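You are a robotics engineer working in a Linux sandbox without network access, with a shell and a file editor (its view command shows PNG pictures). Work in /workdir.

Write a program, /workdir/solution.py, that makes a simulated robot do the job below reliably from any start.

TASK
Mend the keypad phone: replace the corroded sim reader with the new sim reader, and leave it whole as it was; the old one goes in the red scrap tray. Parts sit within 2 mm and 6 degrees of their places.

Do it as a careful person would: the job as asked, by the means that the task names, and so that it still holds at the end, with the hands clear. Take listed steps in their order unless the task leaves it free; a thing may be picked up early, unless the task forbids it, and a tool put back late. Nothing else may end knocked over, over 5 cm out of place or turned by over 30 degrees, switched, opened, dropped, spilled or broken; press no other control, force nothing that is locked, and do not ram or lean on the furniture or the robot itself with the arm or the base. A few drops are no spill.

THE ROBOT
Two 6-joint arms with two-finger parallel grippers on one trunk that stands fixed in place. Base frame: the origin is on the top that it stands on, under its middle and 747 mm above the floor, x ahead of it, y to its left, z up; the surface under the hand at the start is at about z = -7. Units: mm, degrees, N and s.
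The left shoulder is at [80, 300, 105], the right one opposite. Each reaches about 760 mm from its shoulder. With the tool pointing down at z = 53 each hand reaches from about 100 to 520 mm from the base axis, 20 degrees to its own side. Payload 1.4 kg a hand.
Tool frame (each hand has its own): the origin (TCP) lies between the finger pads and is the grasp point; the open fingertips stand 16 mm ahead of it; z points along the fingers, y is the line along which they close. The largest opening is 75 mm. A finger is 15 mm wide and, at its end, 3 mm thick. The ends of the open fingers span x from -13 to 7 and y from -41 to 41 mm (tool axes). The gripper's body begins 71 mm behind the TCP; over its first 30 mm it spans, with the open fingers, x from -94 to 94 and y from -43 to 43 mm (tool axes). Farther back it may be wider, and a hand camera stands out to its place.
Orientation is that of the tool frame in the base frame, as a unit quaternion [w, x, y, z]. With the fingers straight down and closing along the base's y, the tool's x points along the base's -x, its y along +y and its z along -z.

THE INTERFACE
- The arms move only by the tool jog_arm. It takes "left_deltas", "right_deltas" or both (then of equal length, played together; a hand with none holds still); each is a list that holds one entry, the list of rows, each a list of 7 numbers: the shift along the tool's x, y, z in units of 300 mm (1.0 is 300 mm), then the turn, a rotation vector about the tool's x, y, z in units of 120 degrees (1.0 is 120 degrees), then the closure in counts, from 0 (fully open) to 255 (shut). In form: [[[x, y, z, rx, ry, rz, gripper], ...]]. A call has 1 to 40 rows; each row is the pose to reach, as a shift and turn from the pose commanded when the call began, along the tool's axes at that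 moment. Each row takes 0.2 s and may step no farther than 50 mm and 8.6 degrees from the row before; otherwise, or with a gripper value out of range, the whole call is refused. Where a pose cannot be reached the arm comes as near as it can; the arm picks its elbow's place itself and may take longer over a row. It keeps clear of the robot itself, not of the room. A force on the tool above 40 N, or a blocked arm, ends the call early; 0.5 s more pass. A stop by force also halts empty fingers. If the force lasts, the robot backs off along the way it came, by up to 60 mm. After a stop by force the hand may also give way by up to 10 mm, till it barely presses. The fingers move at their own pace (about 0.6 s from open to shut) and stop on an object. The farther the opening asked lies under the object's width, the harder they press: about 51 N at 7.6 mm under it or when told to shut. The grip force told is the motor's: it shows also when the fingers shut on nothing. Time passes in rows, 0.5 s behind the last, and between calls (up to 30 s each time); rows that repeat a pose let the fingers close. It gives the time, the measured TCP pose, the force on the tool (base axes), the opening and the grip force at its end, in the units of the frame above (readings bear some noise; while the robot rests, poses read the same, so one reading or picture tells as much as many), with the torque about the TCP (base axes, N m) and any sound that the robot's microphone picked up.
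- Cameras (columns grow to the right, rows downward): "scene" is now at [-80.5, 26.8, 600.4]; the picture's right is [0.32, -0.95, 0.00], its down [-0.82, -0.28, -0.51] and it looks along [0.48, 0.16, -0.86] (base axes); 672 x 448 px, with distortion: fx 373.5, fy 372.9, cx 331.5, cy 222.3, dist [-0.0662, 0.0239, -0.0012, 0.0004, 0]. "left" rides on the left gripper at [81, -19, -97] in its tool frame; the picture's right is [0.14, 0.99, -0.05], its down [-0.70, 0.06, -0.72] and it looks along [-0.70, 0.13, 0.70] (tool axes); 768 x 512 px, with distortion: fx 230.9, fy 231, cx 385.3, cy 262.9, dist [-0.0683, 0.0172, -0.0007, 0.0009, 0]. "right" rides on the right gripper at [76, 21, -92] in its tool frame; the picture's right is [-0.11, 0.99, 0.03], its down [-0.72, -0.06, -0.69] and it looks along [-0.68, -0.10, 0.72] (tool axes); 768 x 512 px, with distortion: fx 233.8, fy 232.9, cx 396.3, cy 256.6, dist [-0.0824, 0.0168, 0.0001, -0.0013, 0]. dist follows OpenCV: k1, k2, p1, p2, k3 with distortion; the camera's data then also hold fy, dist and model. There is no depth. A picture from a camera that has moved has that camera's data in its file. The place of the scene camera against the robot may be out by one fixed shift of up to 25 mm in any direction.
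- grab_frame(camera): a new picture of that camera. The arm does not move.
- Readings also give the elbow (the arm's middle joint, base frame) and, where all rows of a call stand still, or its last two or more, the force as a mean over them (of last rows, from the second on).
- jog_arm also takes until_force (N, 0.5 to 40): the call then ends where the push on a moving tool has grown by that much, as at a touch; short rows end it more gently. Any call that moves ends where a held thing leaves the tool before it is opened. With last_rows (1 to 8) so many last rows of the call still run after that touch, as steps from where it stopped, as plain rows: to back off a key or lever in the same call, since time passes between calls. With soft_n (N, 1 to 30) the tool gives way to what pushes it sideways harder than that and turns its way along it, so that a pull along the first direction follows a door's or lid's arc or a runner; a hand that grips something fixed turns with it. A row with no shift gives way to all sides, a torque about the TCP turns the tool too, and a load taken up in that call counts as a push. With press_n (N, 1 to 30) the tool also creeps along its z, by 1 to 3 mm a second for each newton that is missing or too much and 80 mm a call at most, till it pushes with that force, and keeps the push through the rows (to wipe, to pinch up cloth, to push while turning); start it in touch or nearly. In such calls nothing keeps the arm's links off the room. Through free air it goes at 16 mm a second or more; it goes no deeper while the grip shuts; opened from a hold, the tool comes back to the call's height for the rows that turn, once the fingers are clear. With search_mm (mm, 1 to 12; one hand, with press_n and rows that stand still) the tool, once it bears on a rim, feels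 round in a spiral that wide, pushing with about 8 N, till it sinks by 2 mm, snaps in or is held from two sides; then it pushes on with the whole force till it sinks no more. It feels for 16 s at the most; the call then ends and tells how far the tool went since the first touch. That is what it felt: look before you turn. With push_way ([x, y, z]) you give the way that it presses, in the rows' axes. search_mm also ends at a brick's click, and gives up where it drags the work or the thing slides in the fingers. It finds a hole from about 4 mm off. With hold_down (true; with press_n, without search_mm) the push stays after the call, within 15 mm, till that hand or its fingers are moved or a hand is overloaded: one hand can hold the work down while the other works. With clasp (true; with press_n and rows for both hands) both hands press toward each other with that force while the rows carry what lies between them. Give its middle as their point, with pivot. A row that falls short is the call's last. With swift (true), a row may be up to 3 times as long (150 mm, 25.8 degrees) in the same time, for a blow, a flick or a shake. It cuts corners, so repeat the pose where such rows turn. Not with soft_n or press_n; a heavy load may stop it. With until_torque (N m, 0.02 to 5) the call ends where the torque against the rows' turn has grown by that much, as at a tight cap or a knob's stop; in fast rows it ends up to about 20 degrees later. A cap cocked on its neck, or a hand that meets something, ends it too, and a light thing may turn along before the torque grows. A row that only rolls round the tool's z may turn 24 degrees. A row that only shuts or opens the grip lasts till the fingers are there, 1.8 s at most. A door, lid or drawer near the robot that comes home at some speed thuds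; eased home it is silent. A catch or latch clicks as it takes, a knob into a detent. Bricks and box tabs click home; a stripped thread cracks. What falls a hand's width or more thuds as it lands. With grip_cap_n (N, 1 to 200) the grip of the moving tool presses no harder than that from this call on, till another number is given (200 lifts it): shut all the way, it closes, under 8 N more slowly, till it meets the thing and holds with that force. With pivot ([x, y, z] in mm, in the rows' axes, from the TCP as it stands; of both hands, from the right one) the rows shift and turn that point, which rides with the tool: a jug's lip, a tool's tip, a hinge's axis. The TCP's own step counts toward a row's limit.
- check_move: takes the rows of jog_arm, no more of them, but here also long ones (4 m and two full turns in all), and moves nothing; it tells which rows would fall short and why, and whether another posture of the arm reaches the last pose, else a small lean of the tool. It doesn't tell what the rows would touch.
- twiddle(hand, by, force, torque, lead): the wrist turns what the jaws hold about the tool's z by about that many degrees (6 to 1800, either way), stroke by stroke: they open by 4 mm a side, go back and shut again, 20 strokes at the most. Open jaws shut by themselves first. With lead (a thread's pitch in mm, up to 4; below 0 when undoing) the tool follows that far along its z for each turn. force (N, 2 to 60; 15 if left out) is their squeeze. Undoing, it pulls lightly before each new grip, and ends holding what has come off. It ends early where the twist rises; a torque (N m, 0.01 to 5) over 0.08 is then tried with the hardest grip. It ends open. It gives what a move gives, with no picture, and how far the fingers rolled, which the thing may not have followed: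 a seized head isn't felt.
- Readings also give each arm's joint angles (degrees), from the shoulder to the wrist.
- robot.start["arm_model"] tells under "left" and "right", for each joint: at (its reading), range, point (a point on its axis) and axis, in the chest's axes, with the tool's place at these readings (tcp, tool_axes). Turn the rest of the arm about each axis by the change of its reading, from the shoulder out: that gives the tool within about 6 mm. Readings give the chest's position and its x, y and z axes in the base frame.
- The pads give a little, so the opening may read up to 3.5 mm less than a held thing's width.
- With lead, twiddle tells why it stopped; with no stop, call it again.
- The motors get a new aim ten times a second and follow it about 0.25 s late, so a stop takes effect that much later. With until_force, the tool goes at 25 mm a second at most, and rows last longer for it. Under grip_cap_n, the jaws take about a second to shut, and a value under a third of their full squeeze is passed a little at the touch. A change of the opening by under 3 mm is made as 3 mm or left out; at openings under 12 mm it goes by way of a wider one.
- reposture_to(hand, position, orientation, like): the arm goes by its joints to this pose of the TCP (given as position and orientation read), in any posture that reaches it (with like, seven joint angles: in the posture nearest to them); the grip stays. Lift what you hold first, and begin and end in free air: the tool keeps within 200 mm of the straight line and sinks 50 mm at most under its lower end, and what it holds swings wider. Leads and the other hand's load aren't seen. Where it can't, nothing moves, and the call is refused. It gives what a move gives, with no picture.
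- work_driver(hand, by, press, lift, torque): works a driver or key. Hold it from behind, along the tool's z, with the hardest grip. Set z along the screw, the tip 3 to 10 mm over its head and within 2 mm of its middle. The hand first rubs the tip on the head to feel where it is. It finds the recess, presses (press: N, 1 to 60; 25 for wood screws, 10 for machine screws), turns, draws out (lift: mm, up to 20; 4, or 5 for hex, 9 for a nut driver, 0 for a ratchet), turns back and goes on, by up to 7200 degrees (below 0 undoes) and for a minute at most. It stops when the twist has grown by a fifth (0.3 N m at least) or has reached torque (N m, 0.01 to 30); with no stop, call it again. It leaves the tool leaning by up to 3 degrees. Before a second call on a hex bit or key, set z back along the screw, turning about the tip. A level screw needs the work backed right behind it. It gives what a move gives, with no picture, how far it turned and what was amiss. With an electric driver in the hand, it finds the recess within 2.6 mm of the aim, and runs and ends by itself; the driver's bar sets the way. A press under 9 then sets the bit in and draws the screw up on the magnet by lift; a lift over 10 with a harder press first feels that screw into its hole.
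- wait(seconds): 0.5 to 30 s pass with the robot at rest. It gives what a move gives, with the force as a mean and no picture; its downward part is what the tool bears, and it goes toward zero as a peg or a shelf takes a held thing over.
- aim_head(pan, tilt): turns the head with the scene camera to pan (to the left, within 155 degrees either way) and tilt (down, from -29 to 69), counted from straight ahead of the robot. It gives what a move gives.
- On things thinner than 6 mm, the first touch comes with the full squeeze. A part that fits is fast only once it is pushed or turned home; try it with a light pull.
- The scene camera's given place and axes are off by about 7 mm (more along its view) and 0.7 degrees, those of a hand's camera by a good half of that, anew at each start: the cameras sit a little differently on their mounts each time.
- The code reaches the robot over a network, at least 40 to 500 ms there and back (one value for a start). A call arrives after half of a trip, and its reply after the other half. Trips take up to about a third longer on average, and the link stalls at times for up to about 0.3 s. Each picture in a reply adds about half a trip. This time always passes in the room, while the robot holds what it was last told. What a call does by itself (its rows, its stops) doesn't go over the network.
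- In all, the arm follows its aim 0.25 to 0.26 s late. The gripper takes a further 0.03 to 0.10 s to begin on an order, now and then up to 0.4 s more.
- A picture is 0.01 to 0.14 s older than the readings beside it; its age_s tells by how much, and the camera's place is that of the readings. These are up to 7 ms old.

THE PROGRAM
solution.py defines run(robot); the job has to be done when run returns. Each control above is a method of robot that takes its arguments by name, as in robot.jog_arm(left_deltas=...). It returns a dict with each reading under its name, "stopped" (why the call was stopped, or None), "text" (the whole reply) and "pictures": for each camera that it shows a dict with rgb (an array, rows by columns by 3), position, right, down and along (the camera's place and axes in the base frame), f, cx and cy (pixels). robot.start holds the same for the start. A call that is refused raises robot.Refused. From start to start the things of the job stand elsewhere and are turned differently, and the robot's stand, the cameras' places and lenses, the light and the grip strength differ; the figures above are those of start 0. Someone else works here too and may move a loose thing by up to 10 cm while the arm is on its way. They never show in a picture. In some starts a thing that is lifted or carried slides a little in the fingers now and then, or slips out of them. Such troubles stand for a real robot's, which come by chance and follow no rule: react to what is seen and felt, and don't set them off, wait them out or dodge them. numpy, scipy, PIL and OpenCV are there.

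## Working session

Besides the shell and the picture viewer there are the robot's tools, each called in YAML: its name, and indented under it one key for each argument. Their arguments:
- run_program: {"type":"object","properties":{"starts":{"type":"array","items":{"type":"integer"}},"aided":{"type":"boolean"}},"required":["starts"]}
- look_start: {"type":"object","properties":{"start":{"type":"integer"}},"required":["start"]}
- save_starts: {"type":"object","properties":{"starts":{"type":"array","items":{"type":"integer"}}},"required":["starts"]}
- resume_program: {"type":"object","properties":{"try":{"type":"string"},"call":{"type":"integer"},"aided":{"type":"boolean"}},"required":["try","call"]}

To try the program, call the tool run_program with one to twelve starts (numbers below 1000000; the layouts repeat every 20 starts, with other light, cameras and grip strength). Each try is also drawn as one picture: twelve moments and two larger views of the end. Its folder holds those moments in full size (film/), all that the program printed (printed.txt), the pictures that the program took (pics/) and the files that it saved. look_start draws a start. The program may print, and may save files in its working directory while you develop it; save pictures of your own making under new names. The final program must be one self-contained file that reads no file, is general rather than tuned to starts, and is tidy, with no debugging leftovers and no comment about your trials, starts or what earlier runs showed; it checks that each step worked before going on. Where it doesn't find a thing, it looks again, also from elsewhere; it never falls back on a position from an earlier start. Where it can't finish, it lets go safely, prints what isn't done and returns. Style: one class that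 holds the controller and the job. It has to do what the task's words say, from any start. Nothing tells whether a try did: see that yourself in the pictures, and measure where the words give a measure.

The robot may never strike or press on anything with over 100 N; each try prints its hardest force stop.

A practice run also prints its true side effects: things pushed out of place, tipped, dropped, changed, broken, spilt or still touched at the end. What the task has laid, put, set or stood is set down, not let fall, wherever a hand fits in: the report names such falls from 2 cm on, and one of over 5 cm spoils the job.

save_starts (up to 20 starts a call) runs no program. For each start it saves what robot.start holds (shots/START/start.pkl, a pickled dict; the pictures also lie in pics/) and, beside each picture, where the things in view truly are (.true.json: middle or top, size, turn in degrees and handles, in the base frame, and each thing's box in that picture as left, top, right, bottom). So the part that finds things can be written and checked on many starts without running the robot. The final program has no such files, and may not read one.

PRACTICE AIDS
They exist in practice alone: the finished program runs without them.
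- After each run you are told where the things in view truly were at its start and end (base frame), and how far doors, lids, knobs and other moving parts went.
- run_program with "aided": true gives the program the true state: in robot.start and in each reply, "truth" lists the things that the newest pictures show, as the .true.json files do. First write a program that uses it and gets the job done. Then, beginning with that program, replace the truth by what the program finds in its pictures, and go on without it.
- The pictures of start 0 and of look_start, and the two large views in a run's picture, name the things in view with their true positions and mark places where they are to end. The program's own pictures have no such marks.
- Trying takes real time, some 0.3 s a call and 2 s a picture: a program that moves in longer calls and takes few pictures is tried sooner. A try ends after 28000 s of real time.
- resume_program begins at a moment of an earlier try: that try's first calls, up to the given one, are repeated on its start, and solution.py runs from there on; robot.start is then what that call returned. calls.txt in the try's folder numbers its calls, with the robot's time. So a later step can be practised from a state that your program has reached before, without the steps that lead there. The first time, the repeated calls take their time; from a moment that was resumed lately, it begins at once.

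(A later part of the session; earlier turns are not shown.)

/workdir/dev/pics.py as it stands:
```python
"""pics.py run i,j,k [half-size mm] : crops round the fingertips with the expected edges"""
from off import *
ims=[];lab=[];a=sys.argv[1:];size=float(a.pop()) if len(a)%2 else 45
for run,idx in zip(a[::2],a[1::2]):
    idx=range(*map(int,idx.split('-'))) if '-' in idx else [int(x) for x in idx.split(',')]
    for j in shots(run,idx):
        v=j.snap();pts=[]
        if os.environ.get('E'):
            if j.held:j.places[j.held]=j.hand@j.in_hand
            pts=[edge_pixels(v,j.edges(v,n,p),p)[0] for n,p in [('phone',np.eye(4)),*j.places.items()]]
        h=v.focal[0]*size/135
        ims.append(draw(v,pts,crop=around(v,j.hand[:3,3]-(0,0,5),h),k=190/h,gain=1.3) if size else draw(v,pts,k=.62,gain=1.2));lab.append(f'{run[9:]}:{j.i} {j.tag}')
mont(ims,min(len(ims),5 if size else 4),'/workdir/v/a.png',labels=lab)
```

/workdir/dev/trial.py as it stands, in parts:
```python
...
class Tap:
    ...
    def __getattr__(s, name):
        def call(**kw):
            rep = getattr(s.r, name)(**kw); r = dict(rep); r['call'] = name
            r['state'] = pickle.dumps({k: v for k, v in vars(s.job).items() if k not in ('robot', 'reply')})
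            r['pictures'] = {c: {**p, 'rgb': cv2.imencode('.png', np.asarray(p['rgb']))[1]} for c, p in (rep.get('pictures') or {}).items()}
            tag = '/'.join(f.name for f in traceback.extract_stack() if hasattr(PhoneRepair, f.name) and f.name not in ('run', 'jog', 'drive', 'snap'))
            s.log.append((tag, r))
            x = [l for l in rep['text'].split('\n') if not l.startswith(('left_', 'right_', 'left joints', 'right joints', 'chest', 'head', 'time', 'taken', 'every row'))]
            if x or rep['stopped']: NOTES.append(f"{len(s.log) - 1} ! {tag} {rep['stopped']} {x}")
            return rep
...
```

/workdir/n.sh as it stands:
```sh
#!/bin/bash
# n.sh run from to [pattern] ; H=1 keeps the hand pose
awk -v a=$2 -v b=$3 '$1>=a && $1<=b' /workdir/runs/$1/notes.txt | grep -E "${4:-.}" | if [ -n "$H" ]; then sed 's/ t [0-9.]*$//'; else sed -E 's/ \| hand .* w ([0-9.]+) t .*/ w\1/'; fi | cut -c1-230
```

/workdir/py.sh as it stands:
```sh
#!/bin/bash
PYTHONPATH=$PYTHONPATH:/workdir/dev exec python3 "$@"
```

```bash
cd /workdir && ./n.sh 010_start9 0 9999 | grep -vE '^[0-9]+ (phone |held |fingers|cal )' | cut -c1-200
```

```text
8 phone? 0.60 0.76 1.00 1.00 [316.16 -40.97 -5.02 0.03 0.15 12.48] w74.90
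8 phone? 0.49 0.70 0.01 1.00 [587.83 60.72 -5.00 -0.01 -0.02 -22.93] w74.90
8 phone? 0.35 0.44 0.87 0.84 [282.56 -48.45 -5.00 0.03 -0.01 12.34] w74.90
23 kin [1.82 1.64 -2.80 0.31 -0.46 -1.54 0.31 0.49 -0.76 -2.27 0.41 -0.40 -3.96] 0.92 w74.90
27 see cover 0.78 0.78 [0.18 -0.01 36.06 0.08 -0.31 0.03] [0.18 -0.01 -0.30 0.08 -0.31 0.03] w60.10
33 top cover 1.10 [0.53 -0.25 1.10 -0.05 0.01 -0.11] w3.90
46 servo [0.36 0.56 -0.66 -0.26 0.18 -0.26] w58.50
47 grip cover 46.29 7 w46.30
53 ! pick/pull None ['heard: pop']
53 pulled 18 w46.30
63 parked 13.09 [38.12 110.56 11.22 1.28 1.45 0.48] w46.30
66 see cover 0.83 0.83 [39.48 111.05 8.72 0.80 1.04 0.79] [1.37 0.49 -2.50 -0.48 -0.41 0.31] w60.30
70 see battery 0.88 0.88 [-12.77 -0.12 35.35 0.46 0.26 0.29] [0.00 -0.12 0.15 0.46 0.26 0.29] w45.20
80 top battery 4.33 [1.37 -0.37 4.33 -1.34 -0.27 0.15] w4.40
96 servo [0.04 -0.32 0.10 -0.11 -0.19 -0.43] w43.40
97 grip battery 31.31 3.50 w13.50
99 servo [0.03 -0.33 0.72 -0.10 -0.19 -0.43] w43.40
100 grip battery 31.31 4.10 w0.00
106 servo [-0.01 0.47 0.07 0.15 -0.18 -0.05] w43.20
107 grip battery 31.31 4.70 w0.30
114 servo [0.32 -1.04 0.62 -0.17 -0.25 0.20] w42.90
115 grip battery 31.31 5.30 w0.00
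116 TROUBLE battery the fingers got no hold of the battery w43.40
120 see battery 0.90 0.90 [-12.76 -0.15 35.44 0.46 0.27 0.22] [0.01 -0.03 0.09 -0.00 0.01 -0.08] w46.30
133 top battery 0.13 [-1.74 0.16 0.13 -0.11 0.22 -0.22] w4.40
155 servo [-0.16 0.10 -0.14 0.38 -0.08 -0.12] w43.40
156 grip battery 31.31 3.50 w30.70
162 ! pick/pull None ['heard: pop']
162 pulled 18 w30.70
168 parked 1.34 [-150.62 48.95 17.14 -0.72 0.61 0.06] w30.70
171 see battery 0.95 0.95 [-151.50 48.35 5.58 0.82 2.51 -0.50] [-0.88 -0.60 -11.56 1.54 1.90 -0.58] w44.70
175 see old reader 0.94 0.94 [-13.05 0.00 30.04 -0.15 -0.16 0.01] [-0.08 0.00 -0.02 -0.15 -0.16 0.01] w31.70
188 top old reader 0.11 [-0.90 0.71 0.11 -0.20 0.50 -0.01] w5.20
217 servo [0.78 0.53 -0.28 -0.54 0.27 0.20] w30.40
218 grip old reader 18.25 1.50 w17.70
221 pulled 9 w17.70
227 tray [11.00 -195.52 0.00 0.00 0.00 0.00] [12.92 -192.12 0.00 0.00 0.00 0.00] w17.70
229 scrapped 0.87 w17.70
232 recognise old reader [1.00 1.00 0.74 0.50 0.44 0.44] [7.03 -202.66 8.06 -0.21 -0.55 35.82] w32.80
237 recognise new reader [0.95 0.95 0.95 0.45 0.39 0.33] [-98.44 158.51 18.76 -1.34 0.95 15.35] w32.80
240 see new reader 0.93 0.93 [-98.76 158.61 16.64 -0.19 0.27 14.72] [-0.31 0.10 -2.13 1.23 -0.53 -0.63] w32.80
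248 top new reader 2.00 [0.89 -0.41 2.00 -0.63 -0.33 -0.28] w4.40
257 servo [-0.46 0.19 -0.06 0.05 -0.77 0.15] w30.70
258 grip new reader 18.25 1.90 w17.70
291 servo [-0.30 0.86 -2.13 -0.18 -0.85 0.33] w17.70
291 entry new reader [-0.04 0.52 1.74 -0.44 -0.99 0.32] w17.70
293 sunk new reader [0.07 0.60 1.50 -0.46 -1.45 0.28] w17.70
294 press 10 w17.70
295 press 16 w17.70
296 press 22 w17.70
297 press 28 w17.70
298 press 34 w17.70
299 press 38 w17.70
301 pressed new reader False [1.46 4.06 -9.07 -0.13 -2.43 1.38] w17.70
304 see new reader 1.00 1.00 [-14.30 2.17 25.53 1.39 3.40 3.40] [-2.79 -1.89 4.54 1.40 5.86 2.04] w32.80
312 press 10 w4.70
313 press 16 w4.70
314 press 22 w4.70
315 press 28 w4.70
316 press 34 w4.70
317 press 38 w4.70
318 on top False w4.70
321 see new reader 0.90 0.90 [-13.99 1.41 27.32 0.19 4.53 3.38] [0.31 -0.76 1.78 -1.23 1.09 0.03] w32.80
325 see battery 0.92 0.92 [-150.14 48.74 6.79 1.04 2.61 -0.34] [1.36 0.38 1.20 0.22 0.10 0.15] w45.80
338 top battery -2.28 [-0.15 0.84 -2.28 -0.54 -2.24 0.09] w5.50
343 servo [0.26 0.03 0.53 -0.17 0.03 -0.02] w43.40
344 grip battery 31.31 3.50 w30.90
378 servo [0.05 -0.69 1.31 -0.48 0.27 -0.18] w30.90
378 entry battery [0.21 -0.93 6.32 -0.73 0.14 -0.18] w30.90
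381 sunk battery [0.27 -0.99 5.37 0.01 -1.11 -0.02] w30.90
382 press 10 w30.90
383 press 16 w30.90
384 press 22 w30.90
385 press 28 w30.90
386 press 34 w30.90
387 ! fit/press stopped in row 3 (left hand): the force on the tool passed its limit at 40 N (the readings are from after the stop); the commanded pose is now the measured one ['stops so far: 1, the h
387 press 38 w30.90
388 ! fit/press None ['stops so far: 1, the hardest at 40 N']
389 pressed battery False [2.49 -0.32 1.87 0.64 -2.19 0.43] w30.90
390 ! fit/step_joints None ['stops so far: 1, the hardest at 40 N']
391 ! fit/servo/settle/step_joints None ['stops so far: 1, the hardest at 40 N']
392 ! fit/servo/settle/step_joints None ['stops so far: 1, the hardest at 40 N']
393 ! fit/servo/settle/step_joints None ['stops so far: 1, the hardest at 40 N']
394 ! fit/servo/settle/step_joints None ['stops so far: 1, the hardest at 40 N']
395 ! fit/servo/settle/step_joints None ['stops so far: 1, the hardest at 40 N']
396 ! fit/servo/settle/step_joints None ['stops so far: 1, the hardest at 40 N']
398 ! fit/servo/settle/step_joints None ['stops so far: 1, the hardest at 40 N']
399 ! fit/servo/settle/step_joints None ['stops so far: 1, the hardest at 40 N']
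400 ! fit/servo/settle/step_joints None ['stops so far: 1, the hardest at 40 N']
401 ! fit/servo/settle/step_joints None ['stops so far: 1, the hardest at 40 N']
402 ! fit/servo/settle/step_joints None ['stops so far: 1, the hardest at 40 N']
403 ! fit/servo/settle/step_joints None ['stops so far: 1, the hardest at 40 N']
405 ! fit/servo/settle/step_joints None ['stops so far: 1, the hardest at 40 N']
406 ! fit/servo/settle/step_joints None ['stops so far: 1, the hardest at 40 N']
407 ! fit/servo/settle/step_joints None ['stops so far: 1, the hardest at 40 N']
408 ! fit/servo/settle/step_joints None ['stops so far: 1, the hardest at 40 N']
409 ! fit/servo/settle/step_joints None ['stops so far: 1, the hardest at 40 N']
410 ! fit/servo/settle/step_joints None ['stops so far: 1, the hardest at 40 N']
411 servo [0.01 0.01 -0.62 0.26 -0.37 0.52] w30.90
411 entry battery [0.11 -0.32 4.38 0.01 -0.51 0.51] w30.90
412 ! fit/sink None ['stops so far: 1, the hardest at 40 N']
413 sunk battery [-0.29 0.37 3.65 0.03 -0.37 0.36] w30.90
414 ! fit/press None ['stops so far: 1, the hardest at 40 N']
414 press 10 w30.90
415 ! fit/press None ['stops so far: 1, the hardest at 40 N']
415 press 16 w30.90
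416 ! fit/press None ['stops so far: 1, the hardest at 40 N']
416 press 22 w30.90
417 ! fit/press None ['heard: snap', 'stops so far: 1, the hardest at 40 N']
417 press 28 w30.90
418 ! fit/press None ['stops so far: 1, the hardest at 40 N']
418 press 34 w30.90
419 ! fit/press None ['stops so far: 1, the hardest at 40 N']
419 press 38 w30.90
420 ! fit/press None ['stops so far: 1, the hardest at 40 N']
421 pressed battery False [-0.24 0.30 1.04 0.95 0.74 0.78] w30.90
422 ! fit/step_joints None ['heard: pop', 'stops so far: 1, the hardest at 40 N']
423 ! fit/servo/settle/step_joints None ['stops so far: 1, the hardest at 40 N']
424 ! fit/servo/settle/step_joints None ['stops so far: 1, the hardest at 40 N']
425 ! fit/servo/settle/step_joints None ['stops so far: 1, the hardest at 40 N']
426 ! fit/servo/settle/step_joints None ['stops so far: 1, the hardest at 40 N']
427 ! fit/servo/settle/step_joints None ['stops so far: 1, the hardest at 40 N']
428 ! fit/servo/settle/step_joints None ['stops so far: 1, the hardest at 40 N']
430 ! fit/servo/settle/step_joints None ['stops so far: 1, the hardest at 40 N']
431 ! fit/servo/settle/step_joints None ['stops so far: 1, the hardest at 40 N']
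432 ! fit/servo/settle/step_joints None ['stops so far: 1, the hardest at 40 N']
433 ! fit/servo/settle/step_joints None ['stops so far: 1, the hardest at 40 N']
434 ! fit/servo/settle/step_joints None ['stops so far: 1, the hardest at 40 N']
435 ! fit/servo/settle/step_joints None ['stops so far: 1, the hardest at 40 N']
437 ! fit/servo/settle/step_joints None ['stops so far: 1, the hardest at 40 N']
438 ! fit/servo/settle/step_joints None ['stops so far: 1, the hardest at 40 N']
439 ! fit/servo/settle/step_joints None ['stops so far: 1, the hardest at 40 N']
440 ! fit/servo/settle/step_joints None ['stops so far: 1, the hardest at 40 N']
441 ! fit/servo/settle/step_joints None ['stops so far: 1, the hardest at 40 N']
442 ! fit/servo/settle/step_joints None ['stops so far: 1, the hardest at 40 N']
444 ! fit/servo/settle/step_joints None ['stops so far: 1, the hardest at 40 N']
445 servo [0.00 0.28 0.54 0.48 0.24 0.27] w30.90
445 entry battery [0.17 -0.07 5.54 0.23 0.10 0.26] w30.90
446 ! fit/sink None ['stops so far: 1, the hardest at 40 N']
447 sunk battery [0.20 -0.07 5.48 0.19 0.08 0.24] w30.90
448 ! fit/press None ['stops so far: 1, the hardest at 40 N']
448 press 10 w30.90
449 ! fit/press None ['stops so far: 1, the hardest at 40 N']
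449 press 16 w30.90
450 ! fit/press None ['heard: snap', 'stops so far: 1, the hardest at 40 N']
450 press 22 w30.90
451 ! fit/press None ['stops so far: 1, the hardest at 40 N']
451 press 28 w30.90
452 ! fit/press None ['stops so far: 1, the hardest at 40 N']
452 press 34 w30.90
453 ! fit/press None ['stops so far: 1, the hardest at 40 N']
453 press 38 w30.90
454 ! fit/press None ['stops so far: 1, the hardest at 40 N']
455 pressed battery False [-0.10 0.21 0.89 0.80 0.68 0.28] w30.90
456 ! fit/step_joints None ['heard: pop', 'stops so far: 1, the hardest at 40 N']
457 ! fit/release/set_opening None ['stops so far: 1, the hardest at 40 N']
458 ! fit/rise/glide None ['stops so far: 1, the hardest at 40 N']
459 see battery 0.89 0.89 [-12.76 -0.18 36.75 0.01 0.04 -0.12] [0.27 0.33 -2.32 -0.29 -0.72 -0.46] w45.00
460 ! fit/set_opening None ['stops so far: 1, the hardest at 40 N']
461 ! fit/settle/step_joints None ['stops so far: 1, the hardest at 40 N']
462 ! fit/settle/step_joints None ['stops so far: 1, the hardest at 40 N']
463 ! fit/settle/step_joints None ['stops so far: 1, the hardest at 40 N']
464 ! fit/settle/step_joints None ['stops so far: 1, the hardest at 40 N']
465 ! fit/settle/step_joints None ['stops so far: 1, the hardest at 40 N']
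466 ! fit/sink None ['stops so far: 1, the hardest at 40 N']
467 ! fit/press None ['stops so far: 1, the hardest at 40 N']
467 press 10 w4.70
468 ! fit/press None ['stops so far: 1, the hardest at 40 N']
468 press 16 w4.70
469 ! fit/press None ['stops so far: 1, the hardest at 40 N']
469 press 22 w4.70
470 ! fit/press None ['stops so far: 1, the hardest at 40 N']
470 press 28 w4.70
471 ! fit/press None ['heard: snap', 'stops so far: 1, the hardest at 40 N']
471 press 34 w4.70
472 ! fit/press None ['stops so far: 1, the hardest at 40 N']
472 press 38 w4.70
473 ! fit/press None ['stops so far: 1, the hardest at 40 N']
473 on top False w4.70
474 ! fit/rise/glide None ['heard: pop', 'stops so far: 1, the hardest at 40 N']
475 ! fit/set_opening None ['stops so far: 1, the hardest at 40 N']
476 see battery 0.87 0.87 [-13.30 -0.07 36.84 0.15 0.12 0.11] [-0.54 0.11 0.09 0.13 0.08 0.22] w44.70
477 ! pick/set_opening None ['stops so far: 1, the hardest at 40 N']
478 ! pick/approach/travel/rise/glide None ['stops so far: 1, the hardest at 40 N']
479 ! pick/approach/travel/feel_slack None ['stops so far: 1, the hardest at 40 N']
480 ! pick/approach/travel/feel_slack None ['stops so far: 1, the hardest at 40 N']
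481 ! pick/approach/travel/feel_slack None ['stops so far: 1, the hardest at 40 N']
482 ! pick/approach/travel/feel_slack None ['stops so far: 1, the hardest at 40 N']
484 ! pick/approach/travel/glide None ['stops so far: 1, the hardest at 40 N']
485 see cover 0.88 0.88 [40.02 110.88 9.13 0.30 1.40 0.94] [0.54 -0.18 0.40 -0.50 0.35 0.15] w60.80
486 ! pick/feel_top/set_opening None ['stops so far: 1, the hardest at 40 N']
487 ! pick/feel_top/glide None ['stops so far: 1, the hardest at 40 N']
488 ! pick/feel_top/settle/step_joints None ['stops so far: 1, the hardest at 40 N']
489 ! pick/feel_top/sink None ['stops so far: 1, the hardest at 40 N']
490 ! pick/feel_top/sink None ['stops so far: 1, the hardest at 40 N']
491 ! pick/feel_top/sink None ['stops so far: 1, the hardest at 40 N']
492 top cover 1.79 [0.61 -1.00 1.79 -0.85 -1.77 -0.09] w3.60
493 ! pick/feel_top/step_joints None ['stops so far: 1, the hardest at 40 N']
494 ! pick/set_opening None ['stops so far: 1, the hardest at 40 N']
495 ! pick/servo/settle/step_joints None ['stops so far: 1, the hardest at 40 N']
496 ! pick/servo/settle/step_joints None ['stops so far: 1, the hardest at 40 N']
497 ! pick/servo/settle/step_joints None ['stops so far: 1, the hardest at 40 N']
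498 ! pick/servo/settle/step_joints None ['stops so far: 1, the hardest at 40 N']
499 ! pick/servo/settle/step_joints None ['stops so far: 1, the hardest at 40 N']
500 servo [0.23 -0.49 -0.22 0.39 -0.38 -0.09] w58.00
501 ! pick/set_opening None ['stops so far: 1, the hardest at 40 N']
501 grip cover 46.29 7 w46.30
503 ! pick/rise/glide None ['stops so far: 1, the hardest at 40 N']
506 ! fit/travel/glide None ['stops so far: 1, the hardest at 40 N']
508 ! fit/servo/settle/step_joints None ['stops so far: 1, the hardest at 40 N']
509 ! fit/servo/settle/step_joints None ['stops so far: 1, the hardest at 40 N']
510 ! fit/servo/settle/step_joints None ['stops so far: 1, the hardest at 40 N']
511 ! fit/servo/settle/step_joints None ['stops so far: 1, the hardest at 40 N']
512 ! fit/servo/settle/step_joints None ['stops so far: 1, the hardest at 40 N']
513 ! fit/servo/settle/step_joints None ['stops so far: 1, the hardest at 40 N']
515 ! fit/servo/settle/step_joints None ['stops so far: 1, the hardest at 40 N']
516 ! fit/servo/settle/step_joints None ['stops so far: 1, the hardest at 40 N']
517 ! fit/servo/settle/step_joints None ['stops so far: 1, the hardest at 40 N']
518 ! fit/servo/settle/step_joints None ['stops so far: 1, the hardest at 40 N']
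519 ! fit/servo/settle/step_joints None ['stops so far: 1, the hardest at 40 N']
520 ! fit/servo/settle/step_joints None ['stops so far: 1, the hardest at 40 N']
522 ! fit/servo/settle/step_joints None ['stops so far: 1, the hardest at 40 N']
523 ! fit/servo/settle/step_joints None ['stops so far: 1, the hardest at 40 N']
524 ! fit/servo/settle/step_joints None ['stops so far: 1, the hardest at 40 N']
525 ! fit/servo/settle/step_joints None ['stops so far: 1, the hardest at 40 N']
526 ! fit/servo/settle/step_joints None ['stops so far: 1, the hardest at 40 N']
527 ! fit/servo/settle/step_joints None ['stops so far: 1, the hardest at 40 N']
529 ! fit/servo/settle/step_joints None ['stops so far: 1, the hardest at 40 N']
530 ! fit/servo/settle/step_joints None ['stops so far: 1, the hardest at 40 N']
531 servo [-2.37 0.24 1.28 -1.01 -1.71 -0.34] w46.30
532 ! fit/servo/settle/step_joints None ['stops so far: 1, the hardest at 40 N']
533 ! fit/servo/settle/step_joints None ['stops so far: 1, the hardest at 40 N']
534 ! fit/servo/settle/step_joints None ['stops so far: 1, the hardest at 40 N']
535 ! fit/servo/settle/step_joints None ['stops so far: 1, the hardest at 40 N']
536 ! fit/servo/settle/step_joints None ['stops so far: 1, the hardest at 40 N']
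537 ! fit/servo/settle/step_joints None ['stops so far: 1, the hardest at 40 N']
539 ! fit/servo/settle/step_joints None ['stops so far: 1, the hardest at 40 N']
540 ! fit/servo/settle/step_joints None ['stops so far: 1, the hardest at 40 N']
541 ! fit/servo/settle/step_joints None ['stops so far: 1, the hardest at 40 N']
542 ! fit/servo/settle/step_joints None ['stops so far: 1, the hardest at 40 N']
543 ! fit/servo/settle/step_joints None ['stops so far: 1, the hardest at 40 N']
544 ! fit/servo/settle/step_joints None ['stops so far: 1, the hardest at 40 N']
546 ! fit/servo/settle/step_joints None ['stops so far: 1, the hardest at 40 N']
547 ! fit/servo/settle/step_joints None ['stops so far: 1, the hardest at 40 N']
548 ! fit/servo/settle/step_joints None ['stops so far: 1, the hardest at 40 N']
549 ! fit/servo/settle/step_joints None ['stops so far: 1, the hardest at 40 N']
550 ! fit/servo/settle/step_joints None ['stops so far: 1, the hardest at 40 N']
551 ! fit/servo/settle/step_joints None ['stops so far: 1, the hardest at 40 N']
553 ! fit/servo/settle/step_joints None ['stops so far: 1, the hardest at 40 N']
554 ! fit/servo/settle/step_joints None ['stops so far: 1, the hardest at 40 N']
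555 ! fit/servo/settle/step_joints None ['stops so far: 1, the hardest at 40 N']
556 ! fit/servo/settle/step_joints None ['stops so far: 1, the hardest at 40 N']
557 ! fit/servo/settle/step_joints None ['stops so far: 1, the hardest at 40 N']
558 ! fit/servo/settle/step_joints None ['stops so far: 1, the hardest at 40 N']
559 servo [-1.18 -0.05 0.39 0.48 -0.89 -0.38] w46.30
559 entry cover [-1.18 -0.38 5.31 0.24 -1.02 -0.39] w46.30
560 ! fit/sink None ['stops so far: 1, the hardest at 40 N']
561 ! fit/sink None ['stops so far: 1, the hardest at 40 N']
562 sunk cover [0.41 -0.38 1.43 1.26 0.70 -0.06] w46.30
563 ! fit/press None ['stops so far: 1, the hardest at 40 N']
563 press 10 w46.30
564 ! fit/press None ['stops so far: 1, the hardest at 40 N']
564 press 16 w46.30
565 ! fit/press None ['heard: snap', 'stops so far: 1, the hardest at 40 N']
565 press 22 w46.30
566 ! fit/press None ['heard: snap', 'stops so far: 1, the hardest at 40 N']
566 press 28 w46.30
567 ! fit/press None ['stops so far: 1, the hardest at 40 N']
567 press 34 w46.30
568 ! fit/press None ['stops so far: 1, the hardest at 40 N']
568 press 38 w46.30
569 ! fit/press None ['stops so far: 1, the hardest at 40 N']
570 pressed cover False [0.35 -0.05 -0.01 0.28 0.46 -0.10] w46.30
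571 ! fit/release/set_opening None ['heard: pop, pop', 'stops so far: 1, the hardest at 40 N']
572 ! fit/rise/glide None ['stops so far: 1, the hardest at 40 N']
573 see cover 0.82 0.82 [1.56 0.54 36.67 -0.25 0.70 1.54] [1.21 0.59 0.33 -0.52 0.23 1.65] w60.30
574 ! fit/set_opening None ['stops so far: 1, the hardest at 40 N']
575 ! fit/settle/step_joints None ['stops so far: 1, the hardest at 40 N']
576 ! fit/settle/step_joints None ['stops so far: 1, the hardest at 40 N']
577 ! fit/settle/step_joints None ['stops so far: 1, the hardest at 40 N']
578 ! fit/settle/step_joints None ['stops so far: 1, the hardest at 40 N']
579 ! fit/settle/step_joints None ['stops so far: 1, the hardest at 40 N']
580 ! fit/settle/step_joints None ['stops so far: 1, the hardest at 40 N']
581 ! fit/sink None ['stops so far: 1, the hardest at 40 N']
582 ! fit/sink None ['stops so far: 1, the hardest at 40 N']
583 ! fit/sink None ['stops so far: 1, the hardest at 40 N']
584 ! fit/press None ['stops so far: 1, the hardest at 40 N']
584 press 10 w4.90
585 ! fit/press None ['stops so far: 1, the hardest at 40 N']
585 press 16 w4.90
586 ! fit/press None ['stops so far: 1, the hardest at 40 N']
586 press 22 w4.90
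587 ! fit/press None ['heard: snap', 'stops so far: 1, the hardest at 40 N']
587 press 28 w4.90
588 ! fit/press None ['stops so far: 1, the hardest at 40 N']
588 press 34 w4.90
589 ! fit/press None ['stops so far: 1, the hardest at 40 N']
589 press 38 w4.90
590 ! fit/press None ['stops so far: 1, the hardest at 40 N']
590 on top False w4.90
591 ! fit/rise/glide None ['heard: pop', 'stops so far: 1, the hardest at 40 N']
592 ! fit/set_opening None ['stops so far: 1, the hardest at 40 N']
593 see cover 0.86 0.86 [-0.11 0.37 37.25 -0.22 0.05 1.31] [-1.67 -0.17 0.58 0.03 -0.65 -0.23] w60.30
594 ! rise/step_joints None ['stops so far: 1, the hardest at 40 N']
```

```bash
cd /workdir && sed -i "s/'taken', 'every row'))/'taken', 'every row', 'stops so far'))/" dev/trial.py && sed -i "s/| grep -E \"\${4:-.}\"/| grep -vE \"None ..stops so far\" | grep -E \"\${4:-.}\"/" n.sh && cat n.sh && H=1 ./n.sh 010_start9 236 325 | cut -c1-200; ./py.sh dev/pics.py 010_start9 240-322 30
```

```text
#!/bin/bash
# n.sh run from to [pattern] ; H=1 keeps the hand pose
awk -v a=$2 -v b=$3 '$1>=a && $1<=b' /workdir/runs/$1/notes.txt | grep -vE "None ..stops so far" | grep -E "${4:-.}" | if [ -n "$H" ]; then sed 's/ t [0-9.]*$//'; else sed -E 's/ \| hand .* w ([0-9.]+) t .*/ w\1/'; fi | cut -c1-230
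237 recognise new reader [0.95 0.95 0.95 0.45 0.39 0.33] [-98.44 158.51 18.76 -1.34 0.95 15.35] | hand [-118.89 157.12 60.83 0.18 0.26 0.19] F [0.0, 0.1, -0.4] w 32.80
240 see new reader 0.93 0.93 [-98.76 158.61 16.64 -0.19 0.27 14.72] [-0.31 0.10 -2.13 1.23 -0.53 -0.63] | hand [-99.64 158.72 33.40 -0.07 0.13 14.85] F [-0.7, 0.2, -0.2] w 32.80
248 top new reader 2.00 [0.89 -0.41 2.00 -0.63 -0.33 -0.28] | hand [-97.78 158.45 18.64 -0.77 -0.14 14.44] F [-1.6, 2.5, 3.5] w 4.40
257 servo [-0.46 0.19 -0.06 0.05 -0.77 0.15] | hand [-99.22 158.80 16.68 -0.05 -0.77 14.87] F [0.2, -0.1, 0.0] w 30.70
258 grip new reader 18.25 1.90 | hand [-99.25 158.86 16.64 -0.04 -0.77 14.87] F [1.6, -1.4, 0.2] w 17.70
259 held 0.99 [1.93 0.40 -0.51 0.06 -2.21 -1.44] | hand [-99.25 158.86 16.64 -0.04 -0.77 14.87] F [1.6, -1.4, 0.2] w 17.70
261 held 0.95 [2.92 0.77 -1.90 -0.71 -3.37 -1.75] | hand [-100.27 160.16 48.53 0.65 -0.54 14.87] F [1.1, -1.3, -0.8] w 17.70
264 held 0.91 [3.95 1.09 -3.28 -1.70 -5.66 -2.17] | hand [-16.59 -3.80 46.86 -0.20 2.74 2.33] F [-3.1, 2.7, 0.8] w 17.70
264 phone 0.91 [0.16 -0.38 0.15 -0.09 0.05 -0.09] | hand [-16.43 -4.18 47.01 -0.28 2.79 2.23] F [-3.1, 2.7, 0.8] w 17.70
271 held 0.98 [5.10 1.46 -4.83 -2.60 -6.84 -2.27] | hand [-16.66 -1.76 35.45 1.50 6.09 2.17] F [3.2, -4.2, 1.6] w 17.70
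271 phone 0.95 [0.14 -0.57 -0.09 -0.11 -0.02 0.01] | hand [-16.52 -2.33 35.36 1.39 6.07 2.17] F [3.2, -4.2, 1.6] w 17.70
277 held 0.99 [5.71 1.68 -5.70 -2.94 -8.39 -2.47] | hand [-17.24 -2.32 39.45 1.96 6.57 2.22] F [1.3, -1.6, 0.1] w 17.70
277 phone 0.91 [0.14 -0.41 0.26 -0.15 0.01 0.01] | hand [-17.09 -2.73 39.70 1.81 6.59 2.22] F [1.3, -1.6, 0.1] w 17.70
284 held 0.99 [6.04 1.79 -6.15 -3.08 -8.86 -2.57] | hand [-17.47 -2.33 39.05 2.78 8.26 2.45] F [-2.4, 2.2, 0.3] w 17.70
284 phone 0.92 [0.16 -0.25 -0.68 -0.05 -0.03 -0.07] | hand [-17.31 -2.58 38.37 2.73 8.23 2.38] F [-2.4, 2.2, 0.3] w 17.70
291 held 1.00 [6.35 1.90 -6.57 -3.30 -9.32 -2.66] | hand [-18.28 -2.02 38.73 2.78 8.38 2.88] F [2.0, -1.8, 0.0] w 17.70
291 phone 0.94 [0.05 0.00 0.38 0.05 -0.03 0.09] | hand [-18.23 -2.02 39.11 2.82 8.35 2.97] F [2.0, -1.8, 0.0] w 17.70
291 servo [-0.30 0.86 -2.13 -0.18 -0.85 0.33] | hand [-18.23 -2.02 39.11 2.82 8.35 2.97] F [2.0, -1.8, 0.0] w 17.70
291 entry new reader [-0.04 0.52 1.74 -0.44 -0.99 0.32] | hand [-18.23 -2.02 39.11 2.82 8.35 2.97] F [2.0, -1.8, 0.0] w 17.70
293 held 1.00 [6.50 1.95 -6.79 -3.33 -9.78 -2.69] | hand [-18.17 -2.06 39.08 2.82 8.34 2.98] F [-1.9, 1.7, 0.2] w 17.70
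293 phone 0.95 [-0.06 0.04 0.03 -0.00 0.01 -0.00] | hand [-18.23 -2.02 39.11 2.82 8.35 2.97] F [-1.9, 1.7, 0.2] w 17.70
293 sunk new reader [0.07 0.60 1.50 -0.46 -1.45 0.28] | hand [-18.23 -2.02 39.11 2.82 8.35 2.97] F [-1.9, 1.7, 0.2] w 17.70
294 press 10 | hand [-16.14 1.16 29.10 4.49 8.03 2.99] F [-4.5, 3.9, 1.1] w 17.70
295 press 16 | hand [-15.64 1.33 28.55 4.54 7.87 2.98] F [-1.3, 0.3, 6.4] w 17.70
296 press 22 | hand [-15.35 1.57 26.74 4.74 7.85 2.98] F [0.9, -1.3, 12.8] w 17.70
297 press 28 | hand [-15.06 1.52 25.49 4.90 7.83 3.08] F [-3.2, 2.0, 16.6] w 17.70
298 press 34 | hand [-16.03 1.49 24.64 4.97 8.19 3.11] F [-0.8, 0.8, 23.9] w 17.70
299 press 38 | hand [-16.70 2.75 23.56 5.26 8.33 3.13] F [2.4, -2.1, 27.2] w 17.70
301 held 0.94 [6.81 2.19 -6.52 -4.77 -11.18 -1.80] | hand [-17.19 0.73 27.11 4.68 8.53 3.14] F [0.5, 0.4, 5.1] w 17.70
301 phone 0.74 [0.09 0.24 1.15 -0.20 0.26 0.15] | hand [-17.10 0.97 28.26 4.47 8.80 3.26] F [0.5, 0.4, 5.1] w 17.70
301 pressed new reader False [1.46 4.06 -9.07 -0.13 -2.43 1.38] | hand [-17.10 0.97 28.26 4.47 8.80 3.26] F [0.5, 0.4, 5.1] w 17.70
304 phone 0.74 [1.29 0.29 -1.10 0.29 -0.29 0.02] | hand [-16.19 4.62 40.31 4.37 8.17 3.33] F [1.5, -1.8, 1.0] w 32.80
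304 see new reader 1.00 1.00 [-14.30 2.17 25.53 1.39 3.40 3.40] [-2.79 -1.89 4.54 1.40 5.86 2.04] | hand [-16.19 4.62 40.31 4.37 8.17 3.33] F [1.5, -1.8, 1.0] w 32.80
312 press 10 | hand [-12.02 1.31 31.03 -0.01 -0.86 -0.05] F [1.9, -0.1, 4.7] w 4.70
313 press 16 | hand [-11.69 1.62 30.28 0.16 -0.98 -0.07] F [-0.7, 1.4, 9.2] w 4.70
314 press 22 | hand [-12.43 1.66 29.45 0.16 -0.75 -0.07] F [2.4, -3.0, 17.5] w 4.70
315 press 28 | hand [-13.29 1.90 28.60 0.23 -0.48 -0.07] F [1.1, 0.5, 21.1] w 4.70
316 press 34 | hand [-14.47 3.07 26.80 0.46 -0.17 -0.07] F [3.6, -2.6, 29.0] w 4.70
317 press 38 | hand [-14.84 3.94 22.66 1.01 0.10 -0.06] F [2.7, -1.5, 30.4] w 4.70
318 on top False | hand [-14.25 0.74 29.72 -0.25 0.07 0.04] F [-0.1, 0.8, 6.2] w 4.70
321 phone 0.83 [-1.35 1.05 0.47 0.18 0.12 -0.05] | hand [-15.79 0.86 42.15 -0.17 0.45 0.06] F [-1.8, 2.6, -3.3] w 32.80
321 see new reader 0.90 0.90 [-13.99 1.41 27.32 0.19 4.53 3.38] [0.31 -0.76 1.78 -1.23 1.09 0.03] | hand [-15.79 0.86 42.15 -0.17 0.45 0.06] F [-1.8, 2.6, -3.3] w 32.80
325 see battery 0.92 0.92 [-150.14 48.74 6.79 1.04 2.61 -0.34] [1.36 0.38 1.20 0.22 0.10 0.15] | hand [-149.31 47.15 25.53 -1.01 -0.03 -0.52] F [-0.9, 1.2, -0.5] w 45.80
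```

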